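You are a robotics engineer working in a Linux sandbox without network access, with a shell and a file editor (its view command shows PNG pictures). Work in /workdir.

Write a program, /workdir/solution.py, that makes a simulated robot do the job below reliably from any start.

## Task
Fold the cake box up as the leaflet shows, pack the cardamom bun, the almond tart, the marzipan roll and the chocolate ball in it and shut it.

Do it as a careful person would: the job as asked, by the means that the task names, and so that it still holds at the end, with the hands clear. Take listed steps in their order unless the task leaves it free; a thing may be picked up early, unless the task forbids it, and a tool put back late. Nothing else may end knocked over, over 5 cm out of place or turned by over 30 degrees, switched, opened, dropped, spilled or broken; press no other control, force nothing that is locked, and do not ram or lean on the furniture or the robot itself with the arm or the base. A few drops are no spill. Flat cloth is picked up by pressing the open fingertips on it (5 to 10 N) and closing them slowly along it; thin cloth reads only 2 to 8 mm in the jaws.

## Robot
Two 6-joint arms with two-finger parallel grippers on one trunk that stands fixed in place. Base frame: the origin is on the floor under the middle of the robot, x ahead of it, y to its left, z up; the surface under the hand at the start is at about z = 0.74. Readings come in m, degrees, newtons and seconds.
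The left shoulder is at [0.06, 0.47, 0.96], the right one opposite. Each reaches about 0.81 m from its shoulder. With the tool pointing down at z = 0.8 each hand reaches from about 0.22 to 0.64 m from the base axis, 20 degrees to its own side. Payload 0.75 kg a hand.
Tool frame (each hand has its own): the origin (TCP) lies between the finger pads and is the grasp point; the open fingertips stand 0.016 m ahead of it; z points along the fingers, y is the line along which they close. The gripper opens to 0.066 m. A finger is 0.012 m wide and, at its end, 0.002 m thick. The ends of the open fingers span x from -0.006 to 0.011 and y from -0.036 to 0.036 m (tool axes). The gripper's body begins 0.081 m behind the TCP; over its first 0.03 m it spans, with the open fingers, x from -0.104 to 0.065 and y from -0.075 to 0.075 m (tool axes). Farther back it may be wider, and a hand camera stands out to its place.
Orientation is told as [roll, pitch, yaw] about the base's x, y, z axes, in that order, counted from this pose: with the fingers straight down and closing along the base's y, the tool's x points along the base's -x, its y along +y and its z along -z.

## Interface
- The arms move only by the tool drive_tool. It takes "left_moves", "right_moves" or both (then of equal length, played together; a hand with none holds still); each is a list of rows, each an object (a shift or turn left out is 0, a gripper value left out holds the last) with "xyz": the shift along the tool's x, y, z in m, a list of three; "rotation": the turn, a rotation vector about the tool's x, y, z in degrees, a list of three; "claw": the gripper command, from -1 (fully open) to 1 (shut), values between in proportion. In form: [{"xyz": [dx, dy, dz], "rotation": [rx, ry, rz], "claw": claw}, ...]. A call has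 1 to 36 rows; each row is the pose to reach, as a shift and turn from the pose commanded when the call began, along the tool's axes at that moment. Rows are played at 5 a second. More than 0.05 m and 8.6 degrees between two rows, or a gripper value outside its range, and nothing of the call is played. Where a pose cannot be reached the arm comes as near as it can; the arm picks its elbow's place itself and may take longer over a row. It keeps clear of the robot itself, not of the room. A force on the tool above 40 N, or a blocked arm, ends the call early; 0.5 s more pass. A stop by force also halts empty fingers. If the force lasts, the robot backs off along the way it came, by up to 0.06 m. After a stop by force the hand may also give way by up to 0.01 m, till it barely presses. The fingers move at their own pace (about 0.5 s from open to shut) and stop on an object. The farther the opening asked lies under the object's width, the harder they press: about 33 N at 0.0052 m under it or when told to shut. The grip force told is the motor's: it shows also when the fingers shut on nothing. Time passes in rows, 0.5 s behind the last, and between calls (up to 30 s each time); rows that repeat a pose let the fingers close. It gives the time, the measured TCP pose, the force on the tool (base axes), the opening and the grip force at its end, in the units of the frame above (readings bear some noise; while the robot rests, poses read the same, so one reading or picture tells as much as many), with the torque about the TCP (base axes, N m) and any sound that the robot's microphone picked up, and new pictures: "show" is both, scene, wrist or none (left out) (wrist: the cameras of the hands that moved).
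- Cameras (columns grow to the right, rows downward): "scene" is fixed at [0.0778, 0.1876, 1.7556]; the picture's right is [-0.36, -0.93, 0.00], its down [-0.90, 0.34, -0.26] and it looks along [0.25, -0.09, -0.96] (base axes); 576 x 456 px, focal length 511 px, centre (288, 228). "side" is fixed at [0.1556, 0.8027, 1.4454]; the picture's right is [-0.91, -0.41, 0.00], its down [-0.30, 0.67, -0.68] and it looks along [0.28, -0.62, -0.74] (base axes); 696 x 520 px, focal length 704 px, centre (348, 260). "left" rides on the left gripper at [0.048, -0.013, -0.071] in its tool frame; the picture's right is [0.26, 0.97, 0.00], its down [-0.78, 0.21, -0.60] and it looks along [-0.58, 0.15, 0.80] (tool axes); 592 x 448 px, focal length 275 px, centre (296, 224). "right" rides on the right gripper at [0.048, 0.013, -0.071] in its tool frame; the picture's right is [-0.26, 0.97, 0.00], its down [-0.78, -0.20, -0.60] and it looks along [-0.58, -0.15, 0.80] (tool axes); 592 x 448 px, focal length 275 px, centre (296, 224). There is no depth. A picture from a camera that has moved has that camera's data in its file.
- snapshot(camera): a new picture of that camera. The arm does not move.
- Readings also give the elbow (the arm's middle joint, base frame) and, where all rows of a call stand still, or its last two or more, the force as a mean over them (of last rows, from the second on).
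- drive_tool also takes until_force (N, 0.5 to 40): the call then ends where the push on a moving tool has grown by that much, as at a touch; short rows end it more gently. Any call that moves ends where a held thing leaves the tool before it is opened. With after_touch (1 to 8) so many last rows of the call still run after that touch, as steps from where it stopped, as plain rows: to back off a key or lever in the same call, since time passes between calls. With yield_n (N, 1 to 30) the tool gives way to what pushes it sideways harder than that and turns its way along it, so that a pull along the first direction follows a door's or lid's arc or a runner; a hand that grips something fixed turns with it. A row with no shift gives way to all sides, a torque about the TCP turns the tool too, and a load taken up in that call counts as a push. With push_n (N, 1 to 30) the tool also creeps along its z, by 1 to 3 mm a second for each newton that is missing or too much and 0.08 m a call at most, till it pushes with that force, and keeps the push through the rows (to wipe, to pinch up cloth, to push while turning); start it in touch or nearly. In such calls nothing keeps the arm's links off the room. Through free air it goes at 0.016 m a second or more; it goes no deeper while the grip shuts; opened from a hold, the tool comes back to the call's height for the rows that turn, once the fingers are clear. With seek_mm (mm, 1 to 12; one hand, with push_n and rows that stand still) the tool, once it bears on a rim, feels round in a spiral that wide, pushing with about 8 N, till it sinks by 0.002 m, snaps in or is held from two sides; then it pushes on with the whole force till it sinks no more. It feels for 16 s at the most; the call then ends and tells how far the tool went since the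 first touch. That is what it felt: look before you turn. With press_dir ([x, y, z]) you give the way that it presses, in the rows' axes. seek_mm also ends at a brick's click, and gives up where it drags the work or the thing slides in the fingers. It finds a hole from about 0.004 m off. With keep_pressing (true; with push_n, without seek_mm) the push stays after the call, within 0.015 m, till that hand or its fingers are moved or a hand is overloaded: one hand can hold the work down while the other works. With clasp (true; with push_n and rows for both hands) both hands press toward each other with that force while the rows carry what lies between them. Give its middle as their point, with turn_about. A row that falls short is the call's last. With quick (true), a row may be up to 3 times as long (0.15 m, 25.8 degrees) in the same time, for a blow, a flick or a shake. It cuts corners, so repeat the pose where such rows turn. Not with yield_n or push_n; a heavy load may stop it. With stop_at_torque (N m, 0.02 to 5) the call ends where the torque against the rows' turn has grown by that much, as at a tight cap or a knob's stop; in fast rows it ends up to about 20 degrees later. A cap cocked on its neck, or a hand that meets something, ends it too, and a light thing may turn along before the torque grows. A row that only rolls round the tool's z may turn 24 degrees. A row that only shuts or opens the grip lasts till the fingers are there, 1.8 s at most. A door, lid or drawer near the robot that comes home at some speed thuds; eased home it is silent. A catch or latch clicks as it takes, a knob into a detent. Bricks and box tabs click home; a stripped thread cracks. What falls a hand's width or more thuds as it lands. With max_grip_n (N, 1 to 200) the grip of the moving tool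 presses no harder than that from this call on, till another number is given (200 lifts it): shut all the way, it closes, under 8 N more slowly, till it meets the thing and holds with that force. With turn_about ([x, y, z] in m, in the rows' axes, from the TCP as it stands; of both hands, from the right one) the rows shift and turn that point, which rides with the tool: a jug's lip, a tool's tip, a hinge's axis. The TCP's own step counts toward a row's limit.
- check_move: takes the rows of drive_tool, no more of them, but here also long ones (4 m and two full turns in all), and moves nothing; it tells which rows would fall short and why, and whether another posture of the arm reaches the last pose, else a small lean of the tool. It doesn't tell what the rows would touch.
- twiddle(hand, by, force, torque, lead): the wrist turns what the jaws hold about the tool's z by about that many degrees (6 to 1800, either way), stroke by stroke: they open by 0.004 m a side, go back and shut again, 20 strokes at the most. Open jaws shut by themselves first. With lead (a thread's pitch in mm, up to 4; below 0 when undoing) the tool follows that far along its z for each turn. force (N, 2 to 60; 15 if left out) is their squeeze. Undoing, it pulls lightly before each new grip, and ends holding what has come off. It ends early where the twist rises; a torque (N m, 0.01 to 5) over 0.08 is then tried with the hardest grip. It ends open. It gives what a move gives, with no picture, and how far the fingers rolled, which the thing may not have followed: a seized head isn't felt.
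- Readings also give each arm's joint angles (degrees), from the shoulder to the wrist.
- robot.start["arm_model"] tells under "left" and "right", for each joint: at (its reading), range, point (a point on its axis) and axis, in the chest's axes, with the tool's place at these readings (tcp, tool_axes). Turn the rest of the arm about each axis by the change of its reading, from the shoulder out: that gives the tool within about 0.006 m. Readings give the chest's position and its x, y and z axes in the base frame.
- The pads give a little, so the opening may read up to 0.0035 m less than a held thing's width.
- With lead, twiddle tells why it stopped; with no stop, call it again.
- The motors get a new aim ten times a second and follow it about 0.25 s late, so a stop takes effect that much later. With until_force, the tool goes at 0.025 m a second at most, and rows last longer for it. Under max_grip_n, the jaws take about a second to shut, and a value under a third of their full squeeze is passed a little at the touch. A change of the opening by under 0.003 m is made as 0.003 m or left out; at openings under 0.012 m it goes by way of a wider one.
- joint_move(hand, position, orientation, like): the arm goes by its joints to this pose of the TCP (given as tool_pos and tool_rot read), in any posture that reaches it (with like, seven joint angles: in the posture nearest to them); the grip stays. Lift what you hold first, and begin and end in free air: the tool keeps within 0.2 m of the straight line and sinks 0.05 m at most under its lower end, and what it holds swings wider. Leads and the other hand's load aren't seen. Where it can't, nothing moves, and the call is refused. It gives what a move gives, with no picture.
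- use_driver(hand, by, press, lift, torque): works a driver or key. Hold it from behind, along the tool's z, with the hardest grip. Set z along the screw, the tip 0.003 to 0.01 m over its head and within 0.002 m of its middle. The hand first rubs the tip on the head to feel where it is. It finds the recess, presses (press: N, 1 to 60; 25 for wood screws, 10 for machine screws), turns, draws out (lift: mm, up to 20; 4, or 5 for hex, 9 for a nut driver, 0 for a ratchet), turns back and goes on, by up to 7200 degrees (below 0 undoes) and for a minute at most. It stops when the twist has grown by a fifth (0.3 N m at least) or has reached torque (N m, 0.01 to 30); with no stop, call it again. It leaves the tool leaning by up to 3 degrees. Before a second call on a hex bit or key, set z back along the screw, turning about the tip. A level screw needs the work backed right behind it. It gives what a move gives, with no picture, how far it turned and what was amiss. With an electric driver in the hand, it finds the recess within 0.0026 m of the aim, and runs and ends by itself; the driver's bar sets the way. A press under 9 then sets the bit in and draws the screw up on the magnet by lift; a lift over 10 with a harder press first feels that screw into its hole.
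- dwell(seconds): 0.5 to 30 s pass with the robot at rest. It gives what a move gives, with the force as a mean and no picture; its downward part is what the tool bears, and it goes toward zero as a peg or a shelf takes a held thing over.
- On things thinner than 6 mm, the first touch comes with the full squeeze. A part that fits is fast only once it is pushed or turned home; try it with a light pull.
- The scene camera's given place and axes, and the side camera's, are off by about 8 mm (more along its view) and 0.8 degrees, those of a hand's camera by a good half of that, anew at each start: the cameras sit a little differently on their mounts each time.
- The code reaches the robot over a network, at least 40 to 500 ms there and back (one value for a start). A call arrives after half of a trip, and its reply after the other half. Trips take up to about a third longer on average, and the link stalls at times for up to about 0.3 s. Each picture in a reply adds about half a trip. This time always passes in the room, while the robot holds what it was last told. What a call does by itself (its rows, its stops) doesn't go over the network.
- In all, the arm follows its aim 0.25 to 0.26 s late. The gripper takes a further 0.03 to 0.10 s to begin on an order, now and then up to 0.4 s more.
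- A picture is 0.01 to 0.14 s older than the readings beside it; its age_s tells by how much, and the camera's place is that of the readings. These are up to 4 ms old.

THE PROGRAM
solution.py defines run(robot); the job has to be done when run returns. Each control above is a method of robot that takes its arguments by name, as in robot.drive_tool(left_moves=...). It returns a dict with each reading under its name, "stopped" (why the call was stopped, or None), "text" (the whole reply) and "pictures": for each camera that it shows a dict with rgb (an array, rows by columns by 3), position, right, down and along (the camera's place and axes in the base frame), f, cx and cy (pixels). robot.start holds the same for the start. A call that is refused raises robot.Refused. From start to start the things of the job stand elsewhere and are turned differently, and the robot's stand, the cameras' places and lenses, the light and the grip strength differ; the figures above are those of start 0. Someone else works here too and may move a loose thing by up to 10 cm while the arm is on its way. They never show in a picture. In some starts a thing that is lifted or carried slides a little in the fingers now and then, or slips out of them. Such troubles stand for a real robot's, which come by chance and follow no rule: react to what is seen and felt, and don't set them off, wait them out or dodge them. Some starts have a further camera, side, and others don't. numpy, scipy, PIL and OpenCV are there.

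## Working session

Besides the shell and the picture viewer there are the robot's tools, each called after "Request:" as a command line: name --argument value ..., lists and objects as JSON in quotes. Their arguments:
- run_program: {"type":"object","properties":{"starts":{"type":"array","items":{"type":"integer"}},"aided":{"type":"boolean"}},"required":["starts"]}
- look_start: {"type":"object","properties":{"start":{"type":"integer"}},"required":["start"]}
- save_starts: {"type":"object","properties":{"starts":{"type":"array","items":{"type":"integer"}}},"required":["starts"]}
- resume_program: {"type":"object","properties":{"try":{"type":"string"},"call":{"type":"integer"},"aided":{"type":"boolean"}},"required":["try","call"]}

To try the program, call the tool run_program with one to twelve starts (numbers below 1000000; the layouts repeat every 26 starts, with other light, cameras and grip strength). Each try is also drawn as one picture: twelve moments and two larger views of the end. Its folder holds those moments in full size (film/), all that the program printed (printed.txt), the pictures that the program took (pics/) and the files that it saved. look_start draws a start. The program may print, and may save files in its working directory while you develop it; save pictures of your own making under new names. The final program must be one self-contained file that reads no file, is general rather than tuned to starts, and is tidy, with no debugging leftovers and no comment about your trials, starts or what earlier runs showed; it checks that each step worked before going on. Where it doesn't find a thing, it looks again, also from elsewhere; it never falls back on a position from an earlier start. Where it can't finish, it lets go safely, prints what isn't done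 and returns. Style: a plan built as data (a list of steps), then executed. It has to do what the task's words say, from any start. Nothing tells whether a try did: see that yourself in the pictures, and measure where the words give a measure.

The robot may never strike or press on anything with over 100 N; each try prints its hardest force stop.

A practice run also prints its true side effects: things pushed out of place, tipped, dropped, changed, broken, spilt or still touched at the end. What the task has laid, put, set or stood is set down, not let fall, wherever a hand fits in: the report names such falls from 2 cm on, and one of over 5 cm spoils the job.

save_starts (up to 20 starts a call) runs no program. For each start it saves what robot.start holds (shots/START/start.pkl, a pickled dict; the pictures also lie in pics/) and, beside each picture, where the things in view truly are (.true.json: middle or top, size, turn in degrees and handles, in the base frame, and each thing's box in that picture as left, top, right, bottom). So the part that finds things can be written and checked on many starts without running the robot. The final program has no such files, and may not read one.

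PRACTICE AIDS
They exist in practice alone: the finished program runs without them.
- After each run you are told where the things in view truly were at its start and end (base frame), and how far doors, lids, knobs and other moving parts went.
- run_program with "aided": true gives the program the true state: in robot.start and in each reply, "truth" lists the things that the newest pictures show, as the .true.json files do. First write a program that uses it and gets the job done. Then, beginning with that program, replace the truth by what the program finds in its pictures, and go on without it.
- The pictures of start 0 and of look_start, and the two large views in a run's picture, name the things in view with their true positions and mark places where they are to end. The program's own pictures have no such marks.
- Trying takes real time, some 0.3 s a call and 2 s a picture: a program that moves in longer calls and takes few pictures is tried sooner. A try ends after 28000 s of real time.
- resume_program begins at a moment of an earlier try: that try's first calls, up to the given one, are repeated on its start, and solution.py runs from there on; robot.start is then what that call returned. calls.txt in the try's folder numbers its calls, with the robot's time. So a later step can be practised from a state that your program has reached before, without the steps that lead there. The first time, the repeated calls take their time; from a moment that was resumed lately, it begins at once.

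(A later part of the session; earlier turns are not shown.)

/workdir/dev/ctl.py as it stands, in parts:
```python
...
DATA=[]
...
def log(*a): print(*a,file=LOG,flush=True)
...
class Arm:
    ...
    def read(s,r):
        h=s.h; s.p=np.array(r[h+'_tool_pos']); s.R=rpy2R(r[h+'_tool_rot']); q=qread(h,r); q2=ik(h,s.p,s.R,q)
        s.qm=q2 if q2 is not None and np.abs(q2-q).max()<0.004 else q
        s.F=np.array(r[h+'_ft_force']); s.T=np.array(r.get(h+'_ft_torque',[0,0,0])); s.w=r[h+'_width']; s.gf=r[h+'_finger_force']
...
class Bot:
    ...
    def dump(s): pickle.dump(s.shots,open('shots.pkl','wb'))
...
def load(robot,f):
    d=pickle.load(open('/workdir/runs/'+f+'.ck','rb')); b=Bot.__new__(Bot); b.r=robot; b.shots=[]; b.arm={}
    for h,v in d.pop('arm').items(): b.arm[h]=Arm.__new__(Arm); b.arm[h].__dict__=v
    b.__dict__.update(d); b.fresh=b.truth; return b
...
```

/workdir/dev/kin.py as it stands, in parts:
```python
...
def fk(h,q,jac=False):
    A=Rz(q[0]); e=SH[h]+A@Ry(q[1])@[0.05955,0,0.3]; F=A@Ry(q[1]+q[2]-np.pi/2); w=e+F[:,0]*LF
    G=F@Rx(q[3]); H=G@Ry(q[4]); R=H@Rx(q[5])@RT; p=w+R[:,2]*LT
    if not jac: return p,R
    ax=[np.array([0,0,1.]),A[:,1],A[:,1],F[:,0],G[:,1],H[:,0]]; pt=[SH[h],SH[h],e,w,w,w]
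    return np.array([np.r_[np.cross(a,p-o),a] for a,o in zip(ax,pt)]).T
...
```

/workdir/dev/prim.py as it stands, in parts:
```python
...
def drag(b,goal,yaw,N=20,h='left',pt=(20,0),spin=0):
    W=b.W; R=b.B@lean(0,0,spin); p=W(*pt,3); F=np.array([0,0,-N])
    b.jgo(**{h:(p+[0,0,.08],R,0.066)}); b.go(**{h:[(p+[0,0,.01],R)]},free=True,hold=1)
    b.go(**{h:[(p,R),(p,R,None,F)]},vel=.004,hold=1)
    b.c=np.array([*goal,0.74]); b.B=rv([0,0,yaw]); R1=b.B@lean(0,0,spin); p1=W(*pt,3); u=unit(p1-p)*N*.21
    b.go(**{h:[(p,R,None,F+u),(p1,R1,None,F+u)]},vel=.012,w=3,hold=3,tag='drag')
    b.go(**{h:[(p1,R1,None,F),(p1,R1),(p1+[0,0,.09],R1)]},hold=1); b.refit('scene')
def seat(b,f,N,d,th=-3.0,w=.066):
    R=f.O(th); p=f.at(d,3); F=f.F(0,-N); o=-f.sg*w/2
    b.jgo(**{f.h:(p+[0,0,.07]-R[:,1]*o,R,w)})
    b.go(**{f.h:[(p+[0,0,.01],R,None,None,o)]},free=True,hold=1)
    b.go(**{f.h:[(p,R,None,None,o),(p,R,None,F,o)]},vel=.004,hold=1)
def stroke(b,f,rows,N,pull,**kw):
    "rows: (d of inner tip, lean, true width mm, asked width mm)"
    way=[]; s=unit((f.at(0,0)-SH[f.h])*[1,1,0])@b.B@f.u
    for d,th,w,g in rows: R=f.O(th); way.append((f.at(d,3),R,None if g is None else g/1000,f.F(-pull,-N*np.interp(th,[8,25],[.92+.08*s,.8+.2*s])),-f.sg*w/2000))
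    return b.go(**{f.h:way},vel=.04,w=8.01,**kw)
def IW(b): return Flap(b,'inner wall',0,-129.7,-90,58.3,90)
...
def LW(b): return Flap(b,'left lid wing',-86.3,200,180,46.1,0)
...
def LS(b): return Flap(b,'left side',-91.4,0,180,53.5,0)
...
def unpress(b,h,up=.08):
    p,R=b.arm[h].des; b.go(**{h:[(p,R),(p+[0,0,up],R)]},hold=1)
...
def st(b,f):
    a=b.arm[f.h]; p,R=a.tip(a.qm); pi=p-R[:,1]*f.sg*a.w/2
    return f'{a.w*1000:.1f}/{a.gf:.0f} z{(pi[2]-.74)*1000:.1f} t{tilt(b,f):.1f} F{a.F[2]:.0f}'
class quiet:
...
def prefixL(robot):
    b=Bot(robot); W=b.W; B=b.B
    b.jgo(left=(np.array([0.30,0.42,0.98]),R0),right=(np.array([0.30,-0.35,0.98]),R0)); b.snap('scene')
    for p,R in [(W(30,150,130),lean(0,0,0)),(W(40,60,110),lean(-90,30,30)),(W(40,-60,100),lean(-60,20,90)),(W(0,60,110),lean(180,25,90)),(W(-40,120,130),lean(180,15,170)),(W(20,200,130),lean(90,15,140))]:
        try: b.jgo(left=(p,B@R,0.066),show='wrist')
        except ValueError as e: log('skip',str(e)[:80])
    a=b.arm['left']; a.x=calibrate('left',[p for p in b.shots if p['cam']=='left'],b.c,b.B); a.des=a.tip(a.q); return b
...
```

```bash
cd /workdir; cat dev/vis0.py dev/cal0.py dev/e39.py; cat runs/057_start28/log.txt | cut -c1-260 | tail -50
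```

```text
from scipy.optimize import least_squares
from scipy.ndimage import map_coordinates
TOP=0.0025
HALF=[(0,-188),(32.5,-188),(35,-191),(67.3,-191),(69.8,-188),(86.2,-188),(89.2,-131),(93.3,-131),(93.3,-82),(91.8,-76),(91.8,-74.3),(94.9,-74.3),(94.9,-133.5),(132.9,-133.5),(143,-113.2),(143,-74.3),(144.9,-74.3),(144.9,74.3),(143,74.3),(143,113.2),(132.9,133.5),(94.9,133.5),(94.9,74.3),(91.8,74.3),(91.8,131),(87.5,131),(87.5,136),(96.3,138),(105,143.5),(114,153),(122,165),(132.4,185.5),(132.4,249.1),(88,266.6),(88,274),(82.5,274),(70.8,318.3),(0,318.3)]
SLOT=[(32.3,-72.3),(32.3,-68),(68.8,-68),(68.8,-72.3)]
def segments(half=HALF,slot=SLOT):
    H=np.array(half,float); S=np.array(slot,float); out=[]
    for m in (1,-1):
        for a,b in list(zip(H[:-1],H[1:]))+list(zip(S,np.roll(S,-1,0))):
            a=a*[m,1]; b=b*[m,1]; out.append((a,b) if m>0 else (b,a))
    return np.array(out)
def samples(seg,step=4):
    I=[];T=[]
    for i,(a,b) in enumerate(seg):
        L=np.linalg.norm(b-a)
        if L<6: continue
        n=max(1,int((L-3)/step))
        for k in range(n): I.append(i); T.append((1.5+(L-3)*(k+.5)/n)/L)
    return np.array(I),np.array(T)
def pts(seg,I,T):
    a,b=seg[I,0],seg[I,1]; P=a+(b-a)*T[:,None]; d=b-a; d/=np.linalg.norm(d,axis=1)[:,None]; N=np.c_[d[:,1],-d[:,0]]
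    return np.c_[P/1000,np.full(len(P),TOP)],np.c_[N,np.zeros(len(P))]
def camof(p): return np.array(p['position']),np.column_stack([unit(p['right']),unit(p['down']),unit(p['along'])])
def project(p,o,R,P):
    d=(P-o)@R; z=np.maximum(d[...,2],1e-3); return np.stack([p['cx']-.5+p['f']*d[...,0]/z,p['cy']-.5+p['f']*d[...,1]/z],-1)
def look(im,uv): return map_coordinates(im,[uv[...,1],uv[...,0]],order=1,mode='constant',cval=np.nan)
def prep(p):
    im=cv2.GaussianBlur(p['rgb'].astype('f4'),(0,0),0.7); V=im.max(2); ratio=(im[...,2]+2)/(im[...,0]+2)
    dark=(V<95)&(ratio>0.62)|(V<45)
    dark=cv2.morphologyEx(dark.astype('u1'),cv2.MORPH_OPEN,np.ones((7,7),'u1')); dark=cv2.dilate(dark,np.ones((7,7),'u1'))>0
    card=(ratio>0.68)&(V>105); wood=(ratio<0.62)&~dark
    p['blue']=np.where(dark,np.nan,im[...,2]); p['cls']=np.where(dark,0,card*1.-wood*1.).astype('f4'); p['ratio']=ratio
def find(p,o,R,P,N,rng):
    uv=project(p,o,R,P); t=project(p,o,R,P+np.c_[-N[:,1],N[:,0],N[:,2]]*1e-3)-uv; n=np.c_[t[:,1],-t[:,0]]; n/=np.linalg.norm(n,axis=1)[:,None]+1e-9
    n*=np.sign(((project(p,o,R,P+N*1e-3)-uv)*n).sum(1))[:,None]
    s=np.arange(-rng-2,rng+2.01,.5); pr=look(p['blue'],uv[:,None]+n[:,None]*s[None,:,None])
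    g=(pr[:,:-4]-pr[:,4:])/(pr[:,:-4]+20); g=np.nan_to_num(g,nan=0); s=s[2:-2]
    g2=g*np.exp(-.5*(s/(rng*1.2))**2); k=np.clip(g2.argmax(1),1,len(s)-2); i=np.arange(len(k))
    d=np.nan_to_num(pr[:,1:-3]-pr[:,3:-1]); 
    kk=np.clip(k[:,None]+np.arange(-3,4),0,len(s)-1); w=np.maximum(d[i[:,None],kk],0)**2; off=(w*s[kk]).sum(1)/(w.sum(1)+1e-9)
    ins=look(p['cls'],uv+n*(off-2.5)[:,None])
    ok=(g[i,k]>0.25)&(ins>0.3)&(np.abs(off)<rng)&(((P-o)@R)[:,2]>0.03)
    return uv+n*off[:,None],n,ok
def moved(o,R,x,piv):
    D=cv2.Rodrigues(np.array(x[3:]))[0]; return piv+D@(o-piv)+x[:3],D@R
def fitcam(p,P,N,piv,sig=(0.006,0.07),rng=np.random.default_rng(0)):
    o0,R0_=camof(p); sg=np.repeat(sig,3); x=np.zeros(6)
    Pi=P[::3]-N[::3]*.005; Po=P[::3]+N[::3]*.005
    for blur,sc in ((4,1),(3,.4),(2,.15)):
        c=cv2.GaussianBlur(p['cls'],(0,0),blur)
        X=np.vstack([x,x+rng.normal(size=(400,6))*sg*sc]); S=[]
        for y in X:
            o,R=moved(o0,R0_,y,piv); S.append(np.nansum(np.maximum(look(c,project(p,o,R,Pi))-look(c,project(p,o,R,Po)),-.3))-.5*((y/sg)**2).sum())
        x=X[np.argmax(S)]
    for r in (10,6,3,2):
        uv,n,ok=find(p,*moved(o0,R0_,x,piv),P,N,r)
        f=lambda y: np.r_[((project(p,*moved(o0,R0_,y,piv),P[ok])-uv[ok])*n[ok]).sum(1),y/sg]
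        res=least_squares(f,x,loss='soft_l1',f_scale=.5,x_scale=sg); x=res.x
    cov=np.linalg.inv(res.jac.T@res.jac)
    return x,uv,n,ok,np.median(np.abs(res.fun[:-6])) if ok.any() else 9,np.sqrt(np.diag(cov))
def frame_of(T):
    Y=[];C=[]
    K={'right side':(91.4,0),'left side':(-91.4,0),'front wall':(0,-76.5),'back wall':(0,76.6),'wall top':(0,-129.7),'inner wall':(0,-136.4),'right front ear':(118.7,-73.2),'left front ear':(-118.7,-73.2),'right back ear':(118.7,73.2),'left back ear':(-118.7,73.2)}
    A=[(0,0)];Bv=[T['cake box']['centre'][:2]]
    for k,v in K.items():
        if 'cake box '+k in T and 'ear' not in k and k not in('wall top','inner wall') or 'cake box '+k in T and all(abs(t.get('now',0))<1 for t in T.values()): A.append(v); Bv.append(T['cake box '+k]['pivot'][:2])
    A=np.array(A)@[1,1j]/1000; Bv=np.array(Bv)@[1,1j]; r=((Bv-Bv.mean())*np.conj(A-A.mean())).sum(); r/=abs(r); c=Bv.mean()-r*A.mean()
    return np.array([c.real,c.imag,0.74]),Rz(np.angle(r))
MO={'left':np.array([48.15,-12.66,-70.75])/1000,'right':np.array([48.15,12.66,-70.75])/1000}
MR={h:Rot.from_matrix(np.array([[0.256*s,0.9667,0],[-0.7755,0.2054*s,-0.597],[-0.5771,0.1528*s,0.8023]]).T).as_matrix() for h,s in (('left',1),('right',-1))}
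TIP=np.array([0.0032,0,0.016])
def fmodel(w):
    P=[];Q=[]
    for sg in (1,-1):
        for a,d,n in (((8.14,2.12,16),(7.35,14.7,-35),14),((8.14,0,16),(-9.8,0,0),5),((-1.66,0,16),(-12.25,3.5,-35),14)):
            for u in np.linspace(.12 if n>5 else .2,1 if n>5 else .8,n): P.append((np.array(a)+np.array(d)*u+[0,w*500,0])*[1,sg,1]); Q.append(np.array(d)*[1,sg,1])
    return np.array(P)/1000,np.array(Q)/1000
def mount(h,x): return MO[h]+x[:3],cv2.Rodrigues(np.array(x[3:6]))[0]@MR[h]
def ffind(p,o,R,P,Q,w,rng):
    V=cv2.GaussianBlur(p['rgb'].astype('f4').mean(2),(0,0),.6)
    uv=project(p,o,R,P); t=project(p,o,R,P+Q*.01)-uv; n=np.c_[t[:,1],-t[:,0]]; n/=np.linalg.norm(n,axis=1)[:,None]
    c=project(p,o,R,np.c_[0*P[:,0]+.002,np.sign(P[:,1])*(w/2+.003),0*P[:,0]+.002]); n*=np.sign(((uv-c)*n).sum(1))[:,None]
    s=np.arange(-rng-1,rng+1.01,.5); pr=np.nan_to_num(look(V,uv[:,None]+n[:,None]*s[None,:,None])); d=pr[:,2:]-pr[:,:-2]; s=s[1:-1]
    k=(d*(pr[:,:-2]<130)).argmax(1); i=np.arange(len(k)); kk=np.clip(k[:,None]+np.arange(-3,4),0,len(s)-1); ww=np.maximum(d[i[:,None],kk],0)**2; off=(ww*s[kk]).sum(1)/(ww.sum(1)+1e-9)
    return uv+n*off[:,None],n,d[i,k]>15
def fitmount(h,S):
    x=np.zeros(6); sg=np.array([.004,.003,.006,.007,.007,.007]); P,Q=fmodel(0.066)
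    for r in (24,10,4,2):
        M=[ffind(p,*mount(h,x),P,Q,0.066,r) for p in S]
        x=least_squares(lambda y: np.concatenate([y/sg*.5]+[((project(p,*mount(h,y),P[ok])-uv[ok])*n[ok]).sum(1) for p,(uv,n,ok) in zip(S,M)]),x,loss='soft_l1',f_scale=.5,x_scale=sg).x
    return x
def grav(q):
    A=Rz(q[0]); e=A@Ry(q[1])@[0.05955,0,0.3]; F=A@Ry(q[1]+q[2]-np.pi/2); w=e+F[:,0]*LF; G=F@Rx(q[3]); H=G@Ry(q[4])
    m=0.96*0.1*H[:,0]; m3=m+0.96*(w-e)+0.135*F[:,0]; m2=m3+(1.69+.55)*e
    return -9.81*np.array([0]+[v[1]*a[0]-v[0]*a[1] for v,a in ((m2,A[:,1]),(m3,A[:,1]),(m,F[:,0]),(m,G[:,1]))]+[0])
def dqof(x,q): return x[6:12]+x[12:18]*grav(q)
def camera(p,x):
    h=p['cam']; q=p['q'][h]; tp,tR=fk(h,q+dqof(x,q)); o,R=mount(h,x); return tp+tR@o,tR@R
def calibrate(h,S,c,B):
    seg=segments(); P,N=pts(seg,*samples(seg)); P=P@B.T+c; N=N@B.T
    xm=fitmount(h,S); sg=np.r_[[.0005]*3,[.003]*3,.02,.02,.02,.03,.04,.06,1e-6,.001,.001,.006,.006,1e-6]; x0=np.r_[xm,np.zeros(12)]; E=[]
    for p in S:
        prep(p); o,R=camera(p,x0); p2=dict(p,position=o,right=R[:,0],down=R[:,1],along=R[:,2]); tp,tR=fk(h,p['q'][h]); piv=tp+tR@TIP
        y,_,_,_,_,sd=fitcam(p2,P,N,piv,(0.005,0.045)); E.append(moved(o,R,y,piv)+(sd,))
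    def f0(y):
        r=[(y-x0)/sg]
        for p,(o1,R1,sd) in zip(S,E):
            o,R=camera(p,y); r.append(np.r_[(o-o1)/(sd[:3].max()+.003),np.radians(rvec(R@R1.T))/(sd[3:].max()+.006)])
        return np.concatenate(r)
    x=least_squares(f0,x0,loss='soft_l1',x_scale=sg).x
    for r in (8,4,3):
        M=[find(p,*camera(p,x),P,N,r) for p in S]
        res=least_squares(lambda y: np.concatenate([(y-x0)/sg]+[((project(p,*camera(p,y),P[ok])-uv[ok])*n[ok]).sum(1)*.3 for p,(uv,n,ok) in zip(S,M)]),x,loss='soft_l1',f_scale=.3,x_scale=sg,max_nfev=12); x=res.x
    log('CAL',h,np.round(x[:3]*1e3,1),np.round((x-x0)[:3]*1e3,1),np.round(np.degrees(x[3:]),2),np.mean(np.abs(res.fun[18:]))/.3,[m[2].sum() for m in M])
    return x
def run(robot):
    b=prefixL(robot); k=0
    def do(F,home):
        for i in range(4):
            try:
                if np.linalg.norm(b.c[:2]-home)>.018 or abs(rvec(b.B)[2])>8:
                    if b.ang('right side')>50: carry(b,home,0)
                    else: drag(b,home,0,pt=(0,30),spin=90)
                if first4(b,F(b),G=(10,8,12,10)[i]): return True
            except ValueError as e: log('---',F.__name__,str(e)[:90]); away(b); break
    with quiet():
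        if do(RS,(.35,.17)):
            for i in range(3):
                if b.ang('right side')<60: again(b,RS(b),wait=1)
            for goal,wait in ((148,10),(156,10),(156,50),(163,10)): fold(b,RS(b),goal,wait=wait)
        do(RW,(.35,.15)); do(LF_,(.35,.15))
        for F in (LS,LW,IW): do(F,(.405,.2))
2  l 4.4 [-82.4 267.  239.1] e [ 0.2  1.4 -0.9] [-1.3 -0.1  0.1] F [10. -2.  3.] w 0.066 0.0
2  r 4.4 [ -29.7 -502.7  240.2] e [-0.4 -0.1  0.2] [ 0.3 -0.3  0.4] F [9. 7. 3.] w 0.066 0.1
5  l 10.3 [ 25.8 143.7 126.1] e [-4.2 -6.3 -3.9] [-0.7  0.9  0.4] F [-10.   5.   1.] w 0.066 0.0
7  l 14.0 [ 36.5  57.6 107.7] e [-3.5 -2.4 -2.3] [-0.6  0.9  0.6] F [ 2. -1.  6.] w 0.066 0.1
9  l 20.5 [ 41.2 -62.5  99.4] e [ 1.2 -2.5 -0.6] [-0.2 -0.1  0. ] F [-9.  9.  2.] w 0.066 0.0
11  l 24.6 [ -2.7  56.2 111.4] e [-2.7 -3.8  1.4] [-0.1  0.2 -0.1] F [-13.   7.   0.] w 0.066 0.1
13  l 29.8 [-37.6 120.9 131.3] e [2.4 0.9 1.3] [ 0.1 -0.5  0.2] F [10. -6. -3.] w 0.066 0.0
15  l 33.1 [ 18.3 197.2 131.5] e [-1.7 -2.8  1.5] [-0.4 -0.1 -0.2] F [12. -6. -1.] w 0.066 0.0
CAL left [ 1.9 -0.2  0.1] [0.5 0.6 0.3] [ 0.15  0.21  0.22  0.68  0.82 -1.03 -1.51  1.9   1.65 -0.   -0.04 -0.02  0.31  0.    0.  ] 0.38500780294170905 [np.int64(266), np.int64(213), np.int64(137), np.int64(211), np.int64(159), np.int64(106)]
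--- rs 10 n28 a-2.4 T1.0 1.8:0.19 1.8:-0.39 2.4:-0.43 | 3.4/10 2.2 F32 |2.8/10 F22 4.4 |1.6/10 F20 5.3 |-5.3/0 F28 -21.5 => 7.9 
---    5 59.7/7 z2.4 t0.8 F19 8.2 | 58 57.3/8 z2.8 t21.7 F17 31.8 | 57 53.4/7 z4.0 t42.8 F21 53.0 | 53.4/6 z3.8 t43.0 F25 53.2 => 27.0 [342. 167.]
---    13 61.8/8 z2.3 t0.6 F18 27.2 | 59 54.3/7 z2.9 t21.6 F12 57.3 | 54 27.9/0 z4.1 t41.6 F14 109.5 | 3.3/10 z6.4 t42.0 F16 133.9 => 72.9 [333. 168.]
---   fold 148 20.7 21.0/9 z4.8 t41.6 F22 143.7 | 145.7 -26.4 -26.4 => 85.8 -12.4 -12.5 [328. 168.]
STOP stopped in row 15 (left hand): the held thing left the tool;
---   fold 156 16.6 17.4/10 z4.4 t41.7 F21 150.9 | 155.5 -61.0 -61.0 => 92.1 -33.7 -33.7 [321. 168.]
STOP stopped in row 14 (left hand): the held thing left the tool;
---   fold 156 16.6 16.2/0 z3.4 t41.6 F25 153.9 | 154.4 -58.0 -57.9 => 92.0 -33.7 -33.7 [314. 169.]
---   fold 163 12.6 13.2/3 z3.7 t42.1 F25 159.2 | 159.4 -73.6 -73.5 => 95.3 -41.8 -41.8 [309. 169.]
--- rlw 10 n30 a-2.6 T0.3 2.0:0.07 2.1:0.08 2.8:-0.48 | 3.0/10 2.5 F27 |2.4/10 F20 5.5 |1.2/10 F21 7.2 |-0.6/10 F16 7.7 => 15.7 
--- lf 10 n40 a-3.9 T0.7 2.5:-0.23 2.5:-0.27 2.7:-1.25 | 2.6/8 2.8 F26 |1.4/8 F25 4.1 |-4.9/0 F23 -14.1 => 5.2 
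STOP stopped in row 8 (left hand): the force on the tool passed i
--- lf 8 n40 a-3.4 T0.7 2.0:-0.01 2.0:0.07 2.6:-0.73 | 2.9/6 2.4 F27 |1.7/7 F24 10.0 |0.8/7 F27 11.5 |-1.0/4 F4 12.6 => 16.7 
--- ls 10 n40 a-4.9 T0.8 2.7:-0.17 2.8:-0.13 2.9:-0.81 | -3.2/4 2.8 F19 |-6.8/0 F27 -11.0 => 0.3 
--- ls 8 n40 a-5.3 T0.7 2.5:-0.01 2.5:0.03 2.5:0.06 | -2.3/7 2.6 F18 |-6.5/0 F24 -12.0 => 0.1 
--- ls 12 n40 a-8.2 T0.6 0.2:-0.04 0.2:0.09 0.2:0.10 | -3.8/2 -0.2 F20 => 0.0 
--- ls 10 n40 a-1.0 T0.0 | -5.0/0 -3.7 F15 => 0.0 
--- llw 10 n40 a-1.0 T0.0 | -5.1/0 -3.9 F5 => 0.0 
--- llw 8 n40 a-1.0 T0.0 | -3.9/1 -2.8 F7 => 0.0 
--- llw 12 n40 a-1.0 T0.0 | -5.4/0 -2.9 F12 => 0.0 
--- llw 10 n40 a-1.0 T0.0 | -4.5/1 -2.6 F11 => 0.0 
--- iw 10 n26 a-3.9 T0.3 2.6:0.09 2.6:0.11 2.9:0.15 | -2.6/6 3.4 F28 |-7.4/0 F19 -8.7 => 0.5 0.5
--- iw 8 n33 a-3.5 T0.7 2.2:-0.19 2.2:-0.19 2.9:-0.19 | -0.5/7 3.2 F29 |-1.4/7 F21 5.1 |-2.0/9 F24 6.4 |-2.9/8 F27 7.8 => 4.2 0.5
--- iw 12 n33 a-3.6 T0.6 2.4:-0.16 2.7:-0.16 3.0:-0.17 | 1.0/13 3.0 F29 |0.1/10 F22 9.3 |-0.5/8 F24 10.9 |-1.7/6 F28 12.9 => 8.3 0.4
```

View /workdir/start0/pics/000_scene.png

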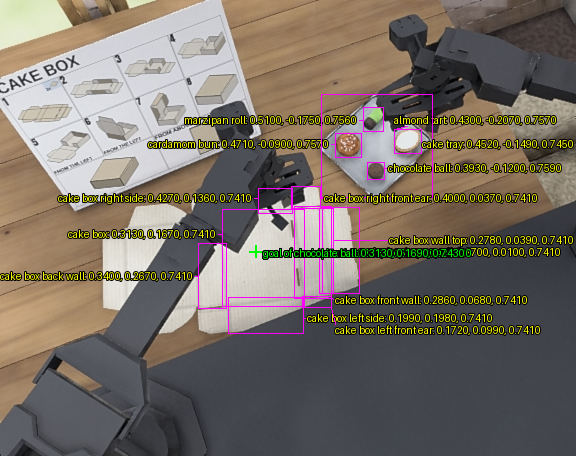

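View /workdir/start0/pics/000_side.png

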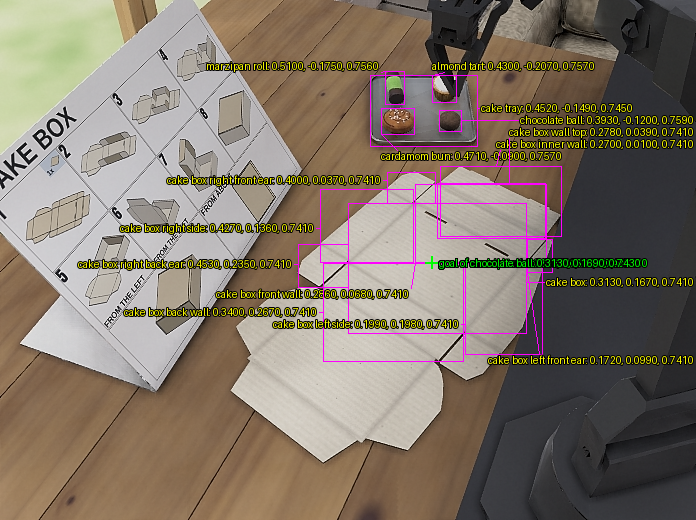

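```bash
cd /workdir; cat > dev/e40.py <<'EOF'
def run(robot):
    b=prefixL(robot)
    with quiet():
      try:
        for home in ((.405,.2),(.38,.2),(.43,.2)):
            drag(b,home,0,pt=(0,30),spin=90)
            for F in (LS,LW,IW):
                f=F(b); w=62
                try:
                    seat(b,f,10,-4,-1,w/1000); o=[]
                    for n in (20,30,40,50,60,40,25):
                        if b.arm['left'].F[2]>30 and n>20 and n not in (25,): continue
                        r=stroke(b,f,[(-4,-1,w,None)],n,0,hold=1,tag=f'{F.__name__}{n}'); o.append(f'{n}:'+st(b,f)[7:])
                        if r['stopped']: break
                    log('---',home,F.__name__,*o)
                except ValueError as e: log('---',home,F.__name__,*o,str(e)[:200])
                unpress(b,'left')
      finally: pickle.dump(DATA,open('data.pkl','wb'))
EOF
cat dev/kin.py dev/vis0.py dev/cal0.py dev/ctl.py dev/prim.py dev/e40.py > solution.py; cat lgs.sh
```

```text
# ./lgs.sh nruns width [pattern]: the '---' lines of the last nruns runs
for d in $(ls -d /workdir/runs/* | tail -$1); do echo "## $(basename $d)"; grep -E -- "${3:-^---|^STOP|^CAL}" $d/log.txt | sed -E "s/ +/ /g; s/'//g; s/\[ /[/g; s/\. / /g; s/\.\]/]/g; s/STOP stopped in row/STOP/" | cut -c1-$2; done
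```

Request:
run_program --starts '[28,48]' --aided true

```text
start 28: the program ran to its end; ended at 246 s after 182 calls; force stops 2, the hardest at 45 N; side effects: none; picture: runs/058_start28/film.png
truly, at the start (base frame, m): cake box middle [0.364, 0.149, 0.741], turned -4.0 degrees; cardamom bun middle [0.411, -0.212, 0.757], turned -89.0 degrees; cake box inside top [0.364, 0.151, 0.743], turned -4.0 degrees; almond tart middle [0.505, -0.293, 0.757], turned -5.0 degrees; marzipan roll middle [0.504, -0.206, 0.756], turned 6.0 degrees; chocolate ball middle [0.41, -0.295, 0.759], turned -89.0 degrees; cake box left front ear middle [0.239, 0.055, 0.741], turned to -0.0 degrees (shut 90.0, open 0.0); cake box front wall middle [0.357, 0.046, 0.741], turned to -0.0 degrees (shut 90.0, open 0.0); cake box wall top middle [0.355, 0.017, 0.741], turned to -0.0 degrees (shut 90.0, open 0.0); cake box left side middle [0.246, 0.158, 0.741], turned to -0.0 degrees (shut 90.0, open 0.0); cake box inner wall middle [0.353, -0.013, 0.741], turned to -0.0 degrees (shut 90.0, open 0.0); cake tray middle [0.459, -0.251, 0.745], turned -89.0 degrees; cake box left back ear middle [0.253, 0.26, 0.741], turned to 0.0 degrees (shut 90.0, open 0.0); cake box right front ear middle [0.475, 0.039, 0.741], turned to -0.0 degrees (shut 90.0, open 0.0); cake box back wall middle [0.371, 0.252, 0.741], turned to -0.0 degrees (shut 90.0, open 0.0); cake box right side middle [0.482, 0.141, 0.741], turned to -0.0 degrees (shut 90.0, open 0.0)
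truly, at the end (base frame, m): cake box middle [0.428, 0.201, 0.742], turned 3.0 degrees; cardamom bun middle [0.411, -0.212, 0.757], turned -89.0 degrees; cake box inside top [0.428, 0.203, 0.743], turned 3.0 degrees; almond tart middle [0.505, -0.293, 0.757], turned -5.0 degrees; marzipan roll middle [0.504, -0.206, 0.756], turned 6.0 degrees; chocolate ball middle [0.41, -0.295, 0.759], turned -89.0 degrees; cake box inner wall middle [0.437, 0.039, 0.742], turned to -0.2 degrees (shut 90.0, open 0.0); cake box wall top middle [0.436, 0.068, 0.742], turned to 0.5 degrees (shut 90.0, open 0.0); cake box front wall middle [0.434, 0.098, 0.741], turned to 0.0 degrees (shut 90.0, open 0.0); cake box right front ear middle [0.552, 0.105, 0.742], turned to 0.0 degrees (shut 90.0, open 0.0); cake box left front ear middle [0.316, 0.092, 0.742], turned to 0.0 degrees (shut 90.0, open 0.0); cake box right side middle [0.546, 0.208, 0.742], turned to 0.1 degrees (shut 90.0, open 0.0); cake box left side middle [0.31, 0.194, 0.742], turned to 0.0 degrees (shut 90.0, open 0.0); cake box leaflet middle [0.691, 0.154, 0.873], turned -80.0 degrees; cake box back wall middle [0.422, 0.304, 0.742], turned to -0.0 degrees (shut 90.0, open 0.0); cake box right back ear middle [0.54, 0.31, 0.742], turned to 0.5 degrees (shut 90.0, open 0.0)
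truly, parts that move: cake box left front ear turns from 90 (shut) to 0 (open) degrees: -0 at the start, -0 to -0 on the way, 0 at the end; cake box front wall turns from 90 (shut) to 0 (open) degrees: -0 at the start, -0.1 to -0 on the way, 0 at the end; cake box wall top turns from 90 (shut) to 0 (open) degrees: -0 at the start, -0 to 0.5 on the way, 0.5 at the end; cake box left side turns from 90 (shut) to 0 (open) degrees: -0 at the start, -0 to -0 on the way, 0 at the end; cake box inner wall turns from 90 (shut) to 0 (open) degrees: -0 at the start, -0.3 to -0 on the way, -0.2 at the end; cake box left back ear turns from 90 (shut) to 0 (open) degrees: 0 at the start, 0 to 0 on the way, 0 at the end; cake box right front ear turns from 90 (shut) to 0 (open) degrees: -0 at the start, -0 to -0 on the way, 0 at the end; cake box back wall turns from 90 (shut) to 0 (open) degrees: -0 at the start, -0 to -0 on the way, -0 at the end

start 48: the program ran to its end; ended at 179 s after 184 calls; force stops 4, the hardest at 50 N; side effects: none; picture: runs/058_start48/film.png
truly, at the start (base frame, m): cake box middle [0.378, 0.155, 0.741], turned 2.0 degrees; cardamom bun middle [0.369, -0.141, 0.757], turned -163.0 degrees; cake box inside top [0.378, 0.156, 0.743], turned 2.0 degrees; almond tart middle [0.316, -0.253, 0.757], turned -79.0 degrees; marzipan roll middle [0.399, -0.229, 0.756], turned -68.0 degrees; chocolate ball middle [0.288, -0.162, 0.759], turned -163.0 degrees; cake box front wall middle [0.381, 0.052, 0.741], turned to -0.0 degrees (shut 90.0, open 0.0); cake box left side middle [0.26, 0.151, 0.741], turned to -0.0 degrees (shut 90.0, open 0.0); cake box wall top middle [0.382, 0.022, 0.741], turned to -0.0 degrees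 (shut 90.0, open 0.0); cake box left front ear middle [0.263, 0.049, 0.741], turned to -0.0 degrees (shut 90.0, open 0.0); cake box inner wall middle [0.383, -0.008, 0.741], turned to -0.0 degrees (shut 90.0, open 0.0); cake tray middle [0.344, -0.198, 0.745], turned -163.0 degrees; cake box back wall middle [0.375, 0.258, 0.741], turned to -0.0 degrees (shut 90.0, open 0.0); cake box right side middle [0.496, 0.159, 0.741], turned to -0.0 degrees (shut 90.0, open 0.0); cake box right front ear middle [0.499, 0.056, 0.741], turned to -0.0 degrees (shut 90.0, open 0.0); cake box left back ear middle [0.257, 0.253, 0.741], turned to 0.0 degrees (shut 90.0, open 0.0)
truly, at the end (base frame, m): cake box middle [0.422, 0.204, 0.742], turned 5.0 degrees; cardamom bun middle [0.369, -0.141, 0.757], turned -163.0 degrees; cake box inside top [0.422, 0.205, 0.743], turned 5.0 degrees; almond tart middle [0.316, -0.253, 0.757], turned -79.0 degrees; marzipan roll middle [0.399, -0.229, 0.756], turned -68.0 degrees; chocolate ball middle [0.288, -0.162, 0.759], turned -163.0 degrees; cake box inner wall middle [0.435, 0.042, 0.742], turned to -0.2 degrees (shut 90.0, open 0.0); cake box wall top middle [0.433, 0.071, 0.742], turned to 0.6 degrees (shut 90.0, open 0.0); cake box front wall middle [0.43, 0.101, 0.742], turned to -0.0 degrees (shut 90.0, open 0.0); cake box right front ear middle [0.548, 0.111, 0.742], turned to 0.0 degrees (shut 90.0, open 0.0); cake box left front ear middle [0.313, 0.092, 0.742], turned to 0.0 degrees (shut 90.0, open 0.0); cake box right side middle [0.54, 0.213, 0.742], turned to 0.0 degrees (shut 90.0, open 0.0); cake box left side middle [0.304, 0.194, 0.742], turned to 0.1 degrees (shut 90.0, open 0.0); cake box leaflet middle [0.69,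 0.102, 0.873], turned -83.0 degrees; cake tray middle [0.344, -0.198, 0.745], turned -163.0 degrees; cake box back wall middle [0.413, 0.307, 0.742], turned to -0.0 degrees (shut 90.0, open 0.0)
truly, parts that move: cake box front wall turns from 90 (shut) to 0 (open) degrees: -0 at the start, -0.1 to -0 on the way, -0 at the end; cake box left side turns from 90 (shut) to 0 (open) degrees: -0 at the start, -0 to 0.1 on the way, 0.1 at the end; cake box wall top turns from 90 (shut) to 0 (open) degrees: -0 at the start, -0 to 0.7 on the way, 0.6 at the end; cake box left front ear turns from 90 (shut) to 0 (open) degrees: -0 at the start, -0 to -0 on the way, 0 at the end; cake box inner wall turns from 90 (shut) to 0 (open) degrees: -0 at the start, -0.2 to -0 on the way, -0.2 at the end; cake box back wall turns from 90 (shut) to 0 (open) degrees: -0 at the start, -0 to -0 on the way, -0 at the end; cake box right side turns from 90 (shut) to 0 (open) degrees: -0 at the start, -0 to -0 on the way, 0 at the end; cake box right front ear turns from 90 (shut) to 0 (open) degrees: -0 at the start, -0 to -0 on the way, 0 at the end
```

```bash
cd /workdir; ./lgs.sh 2 260; cat > dev/a9.py <<'EOF'
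exec(open('dev/kin.py').read())
import sys
for d in sys.argv[1:]:
    D=pickle.load(open(f'runs/{d}/data.pkl','rb'))
    for e in D:
        if e['tag'][:2] in('LS','LW','IW') and not e['stop']:
            J=fk(e['h'],e['qm'],True); tau=J.T@np.r_[e['F'],e['T']]; dq=e['qc']-e['qm']
            print(e['tag'],'dq',np.round(np.degrees(dq),2),'tau',np.round(tau,1),'K',np.round(-tau/dq)[1:3],'qm-q',np.round(np.degrees(e['qm']-e['q']),1),'lag',np.round(np.degrees(e['lag'][1:3]),1))
EOF
python3 dev/a9.py 058_start28 | head -50
```

```text
## 058_start28
CAL left [1.8 -0.1 0.1] [0.5 0.6 0.3] [0.18 0.23 0.22 0.68 0.7 -0.99 -1.51 1.84 1.65 0 -0.03 -0.02 0.28 -0.04 0 ] 0.3817878695690187 [np.int64(267), np.int64(213), np.int64(137), np.int64(211), np.int64(159), np.int64(106)]
STOP 2 (left hand): the force on the tool passed i
--- (0.405, 0.2) LS 20:z1.8 t-0.2 F15 30:z1.8 t0.1 F17 40:z1.9 t0.2 F22 50:z1.8 t0.5 F29 60:z2.1 t0.7 F1
--- (0.405, 0.2) LW 20:z2.6 t-0.8 F19 30:z2.5 t-0.7 F21 40:z2.4 t-0.5 F25 50:z2.2 t-0.4 F24 60:z2.3 t-0.3 F30 40:z2.5 t-0.3 F22 25:z2.5 t-0.4 F17
--- (0.405, 0.2) IW 20:z1.8 t-0.3 F21 30:z1.8 t0.3 F31 25:z2.0 t0.2 F26
--- (0.38, 0.2) LS 20:z1.8 t-0.3 F21 30:z1.8 t0.3 F31 25:z2.0 t0.2 F26 left hand would fall short: row 2, 3, 4, 5 (row 2: the arm would meet the robots body; short by 0.005 m and 0.0 degrees; no clear posture reaches the last pose from here; it does with the t
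--- (0.38, 0.2) LW 20:z1.8 t-0.3 F21 30:z1.8 t0.3 F31 25:z2.0 t0.2 F26 left hand would fall short: row 2, 3, 4, 5 (row 2: the arm would meet the robots body; short by 0.004 m and 0.0 degrees; no clear posture reaches the last pose from here; it does with the t
--- (0.38, 0.2) IW 20:z1.7 t-0.5 F21 30:z1.5 t0.1 F31 25:z1.5 t0.1 F23
STOP 2 (left hand): the force on the tool passed i
--- (0.43, 0.2) LS 20:z1.9 t-0.6 F18 30:z1.9 t-0.3 F24 40:z2.0 t-0.1 F30 50:z2.4 t0.2 F1
--- (0.43, 0.2) LW 20:z2.4 t-0.7 F14 30:z2.6 t-0.6 F13 40:z2.6 t-0.5 F20 50:z2.6 t-0.3 F20 60:z2.3 t-0.2 F29 40:z2.5 t-0.2 F20 25:z2.6 t-0.3 F13
--- (0.43, 0.2) IW 20:z2.1 t-0.7 F20 30:z1.9 t0.3 F30 25:z2.1 t0.1 F21
## 058_start48
CAL left [0.2 1.9 5 ] [1 0.1 -0.3] [-0.36 -0.6 0.14 2.11 1.01 -1.43 -4.37 2.73 -0.35 -0 -0.03 0.01 0.61 0.07 0 ] 0.5078205529750807 [np.int64(263), np.int64(199), np.int64(108), np.int64(215), np.int64(128), np.int64(96)]
STOP 2 (left hand): the force on the tool passed i
--- (0.405, 0.2) LS 20:z1.0 t-0.4 F14 30:z0.9 t0.0 F18 40:z0.9 t0.4 F22 50:z0.7 t0.5 F29 60:z1.1 t0.9 F0
--- (0.405, 0.2) LW 20:z1.4 t-0.4 F8 30:z1.3 t-0.0 F10 40:z1.1 t0.2 F18 50:z0.6 t0.5 F21 60:z0.6 t0.6 F27 40:z1.3 t0.5 F24 25:z1.4 t0.4 F20
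STOP 2 (left hand): the force on the tool passed i
--- (0.405, 0.2) IW 20:z0.8 t-0.4 F21 30:z0.7 t0.5 F30 40:z1.2 t1.2 F2
--- (0.38, 0.2) LS 20:z0.8 t-0.4 F21 30:z0.7 t0.5 F30 40:z1.2 t1.2 F2 left hand would fall short: row 1, 2, 3, 4, 5 (row 1: the arm would meet the robots body; short by 0.003 m and 0.0 degrees; no clear posture reaches the last pose from here; it does with the
--- (0.38, 0.2) LW 20:z0.8 t-0.4 F21 30:z0.7 t0.5 F30 40:z1.2 t1.2 F2 left hand would fall short: row 2, 3, 4, 5 (row 2: the arm would meet the robots body; short by 0.006 m and 0.0 degrees; no clear posture reaches the last pose from here; it does with the to
STOP 2 (left hand): the force on the tool passed i
--- (0.38, 0.2) IW 20:z0.7 t-0.4 F20 30:z0.4 t0.1 F28 40:z0.9 t0.6 F4
STOP 2 (left hand): the force on the tool passed i
--- (0.43, 0.2) LS 20:z0.8 t-0.1 F14 30:z0.8 t0.1 F17 40:z0.9 t0.3 F21 50:z0.9 t0.7 F30 60:z1.4 t1.3 F3
--- (0.43, 0.2) LW 20:z1.5 t-0.6 F12 30:z1.3 t-0.5 F13 40:z1.1 t-0.1 F17 50:z1.0 t0.0 F22 60:z0.8 t0.2 F26 40:z1.1 t0.1 F20 25:z1.3 t0.1 F16
--- (0.43, 0.2) IW 20:z0.9 t0.1 F20 30:z0.6 t0.6 F30 25:z0.9 t0.5 F22
LS20 dq [-0.15  1.74  0.52 -0.1   0.27 -0.7 ] tau [ 0.9 -5.1 -1.2  0.8  0.2  0.1] K [168. 138.] qm-q [-0.  -0.   0.3 -1.1  0.2  0.4] lag [1.1 0.4]
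LS30 dq [-0.29  2.24  0.88 -0.27  0.52 -1.02] tau [ 0.9 -7.8 -6.   0.9 -1.8  0.2] K [199. 394.] qm-q [ 0.1 -0.   0.2 -1.8  0.2  0.7] lag [1.1 0.4]
LS40 dq [-0.24  2.99  1.24 -0.87  0.83 -0.8 ] tau [  1.7 -10.9 -10.4   1.4  -3.2   0.3] K [209. 481.] qm-q [ 0.1 -0.1  0.3 -2.   0.2  0.5] lag [1.1 0.4]
LS50 dq [-0.39  3.69  1.66 -1.05  1.11 -1.13] tau [  1.7 -13.4 -10.7   1.6  -3.3   0.4] K [208. 372.] qm-q [ 0.2 -0.1  0.3 -2.7  0.3  0.8] lag [1.1 0.4]
LW20 dq [-0.03  1.36  0.61  1.5   0.76 -1.66] tau [ 0.6 -5.7 -3.7  0.2 -1.3 -0.1] K [241. 352.] qm-q [-0.1 -0.1  0.2 -1.4 -0.1  1. ] lag [1.1 0.4]
LW30 dq [-0.12  1.64  0.79  1.63  1.21 -2.02] tau [-0.  -7.6 -7.6  0.3 -2.6  0.1] K [268. 548.] qm-q [ 0.  -0.   0.3 -1.8 -0.1  1.3] lag [1.1 0.4]
LW40 dq [-0.12  2.11  1.17  1.55  1.45 -2.09] tau [ 0.5 -8.6 -7.7  0.5 -2.8  0.2] K [234. 379.] qm-q [ 0.  -0.   0.2 -1.9  0.1  1.4] lag [1.1 0.4]
LW50 dq [-0.1   2.6   1.45  1.39  1.87 -2.17] tau [  1.  -10.  -10.5   0.7  -4.2   0.2] K [220. 414.] qm-q [-0.  -0.   0.2 -2.   0.2  1.5] lag [1.1 0.4]
LW60 dq [ 0.03  3.14  1.72  0.92  2.22 -1.74] tau [  0.8 -12.4 -14.2   0.6  -5.4   0.1] K [227. 474.] qm-q [-0.1 -0.1  0.3 -1.8  0.3  1. ] lag [1.1 0.4]
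LW40 dq [-0.09  2.19  1.11  1.74  1.24 -2.24] tau [  0.1  -9.1 -10.6   0.4  -3.8   0.1] K [237. 551.] qm-q [-0.  -0.1  0.3 -2.1  0.3  1.5] lag [1.1 0.4]
LW25 dq [-0.02  1.53  0.59  1.42  0.6  -1.66] tau [ 0.2 -5.3 -4.2  0.1 -1.3 -0.1] K [197. 411.] qm-q [-0.1 -0.1  0.3 -1.4  0.2  1. ] lag [1.1 0.4]
IW20 dq [-0.39  2.63 -0.01 -0.89 -0.24 -0.35] tau [  1.8 -10.6  -4.    0.8   1.    0.2] K [   230. -22083.] qm-q [ 0.1 -0.4  1.  -0.8 -0.8 -0.3] lag [1.1 0.4]
IW30 dq [-0.62  3.74  0.41 -1.3  -0.35 -0.67] tau [  2.1 -17.2  -9.8   1.6  -0.4   0.2] K [ 264. 1380.] qm-q [ 0.3 -0.5  1.1 -1.6 -1.1  0. ] lag [1.1 0.4]
IW25 dq [-0.64  3.09  0.31 -0.69 -0.42 -0.58] tau [  1.6 -12.   -3.8   0.9   2.3   0.1] K [222. 698.] qm-q [ 0.3 -0.4  0.9 -1.6 -0.9 -0.1] lag [1.1 0.4]
IW20 dq [-0.34  1.77  1.13 -0.77 -0.76 -0.16] tau [  1.7 -10.9  -5.2   0.5   0.2   0.1] K [354. 264.] qm-q [ 0.   0.1 -0.  -0.8 -0.2 -0.4] lag [1.1 0.4]
IW30 dq [-0.56  2.8   1.6  -1.06 -0.85 -0.59] tau [  1.8 -16.9  -9.4   1.3  -0.1   0.2] K [345. 336.] qm-q [ 0.2  0.1  0.1 -1.6 -0.6 -0. ] lag [1.1 0.4]
IW25 dq [-0.56  2.28  1.25 -0.54 -0.62 -0.46] tau [  1.7 -13.1  -7.7   1.   -0.5   0.1] K [329. 353.] qm-q [ 0.2  0.   0.1 -1.6 -0.6 -0.1] lag [1.1 0.4]
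LS20 dq [-0.34  1.66  0.44 -0.67  0.41 -0.23] tau [ 0.5 -6.9 -2.8  0.7 -0.1  0.1] K [237. 370.] qm-q [ 0.  -0.   0.3 -0.5 -0.1 -0.5] lag [1.1 0.4]
LS30 dq [-0.55  2.25  0.78 -0.87  0.75 -0.65] tau [  1.1 -10.3  -7.2   1.1  -1.5   0.2] K [262. 532.] qm-q [ 0.2 -0.1  0.3 -1.3 -0.1 -0.1] lag [1.1 0.4]
LS40 dq [-0.6   3.02  1.21 -1.42  0.98 -0.63] tau [  1.5 -14.4 -12.2   1.6  -3.3   0.4] K [272. 575.] qm-q [ 0.3 -0.1  0.3 -1.6 -0.  -0.1] lag [1.1 0.4]
LW20 dq [-0.19  0.91  0.58  1.54  1.08 -2.02] tau [ 0.4 -4.7 -2.9  0.4 -1.2  0.1] K [294. 286.] qm-q [ 0.3 -0.   0.3 -1.5 -0.2  1.2] lag [1.1 0.4]
LW30 dq [-0.32  1.29  0.78  1.6   1.49 -2.38] tau [ 0.3 -6.2 -7.3  0.4 -2.9  0.1] K [273. 534.] qm-q [ 0.4 -0.1  0.3 -1.9 -0.1  1.5] lag [1.1 0.4]
LW40 dq [-0.18  1.85  1.08  1.34  1.82 -2.13] tau [ 1.2 -7.9 -7.4  0.8 -2.9  0.2] K [244. 391.] qm-q [ 0.3 -0.2  0.4 -1.9  0.   1.3] lag [1.1 0.4]
LW50 dq [-0.17  2.38  1.48  0.95  1.99 -1.88] tau [  0.6  -9.7 -11.3   0.6  -4.6   0.2] K [235. 436.] qm-q [ 0.3 -0.2  0.3 -1.9  0.3  1. ] lag [1.1 0.4]
LW60 dq [-0.03  2.89  1.69  0.71  2.49 -1.73] tau [  1.2 -12.6 -14.1   0.7  -5.4   0.1] K [250. 480.] qm-q [ 0.1 -0.1  0.4 -1.9  0.3  0.8] lag [1.1 0.4]
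LW40 dq [-0.14  1.91  0.97  1.62  1.59 -2.07] tau [ 0.2 -7.8 -7.6  0.4 -2.8  0.1] K [232. 450.] qm-q [ 0.2 -0.2  0.5 -2.2  0.2  1.2] lag [1.1 0.4]
LW25 dq [-0.12  1.18  0.54  1.56  0.86 -1.87] tau [-0.5 -5.1 -5.7 -0.1 -1.8 -0. ] K [246. 603.] qm-q [ 0.2 -0.2  0.4 -1.7  0.3  1. ] lag [1.1 0.4]
IW20 dq [-0.45  1.68  1.5  -1.11 -1.03 -0.51] tau [  1.3 -13.4  -9.3   1.2  -2.2   0.2] K [459. 355.] qm-q [ 0.3 -0.   0.2 -0.7 -0.1 -0.2] lag [1.1 0.4]
IW30 dq [-0.82  3.29  1.03 -1.36 -0.35 -0.67] tau [  3.  -20.1 -13.2   1.9  -2.7   0.2] K [349. 734.] qm-q [ 0.6 -0.6  1.3 -1.7 -1.1 -0.1] lag [1.1 0.4]
IW25 dq [-0.82  2.58  0.99 -0.8  -0.53 -0.52] tau [ 2.7 -8.8 -1.   1.2  3.3  0.1] K [194.  60.] qm-q [ 0.6 -0.5  1.  -1.6 -0.8 -0.2] lag [1.1 0.4]
```

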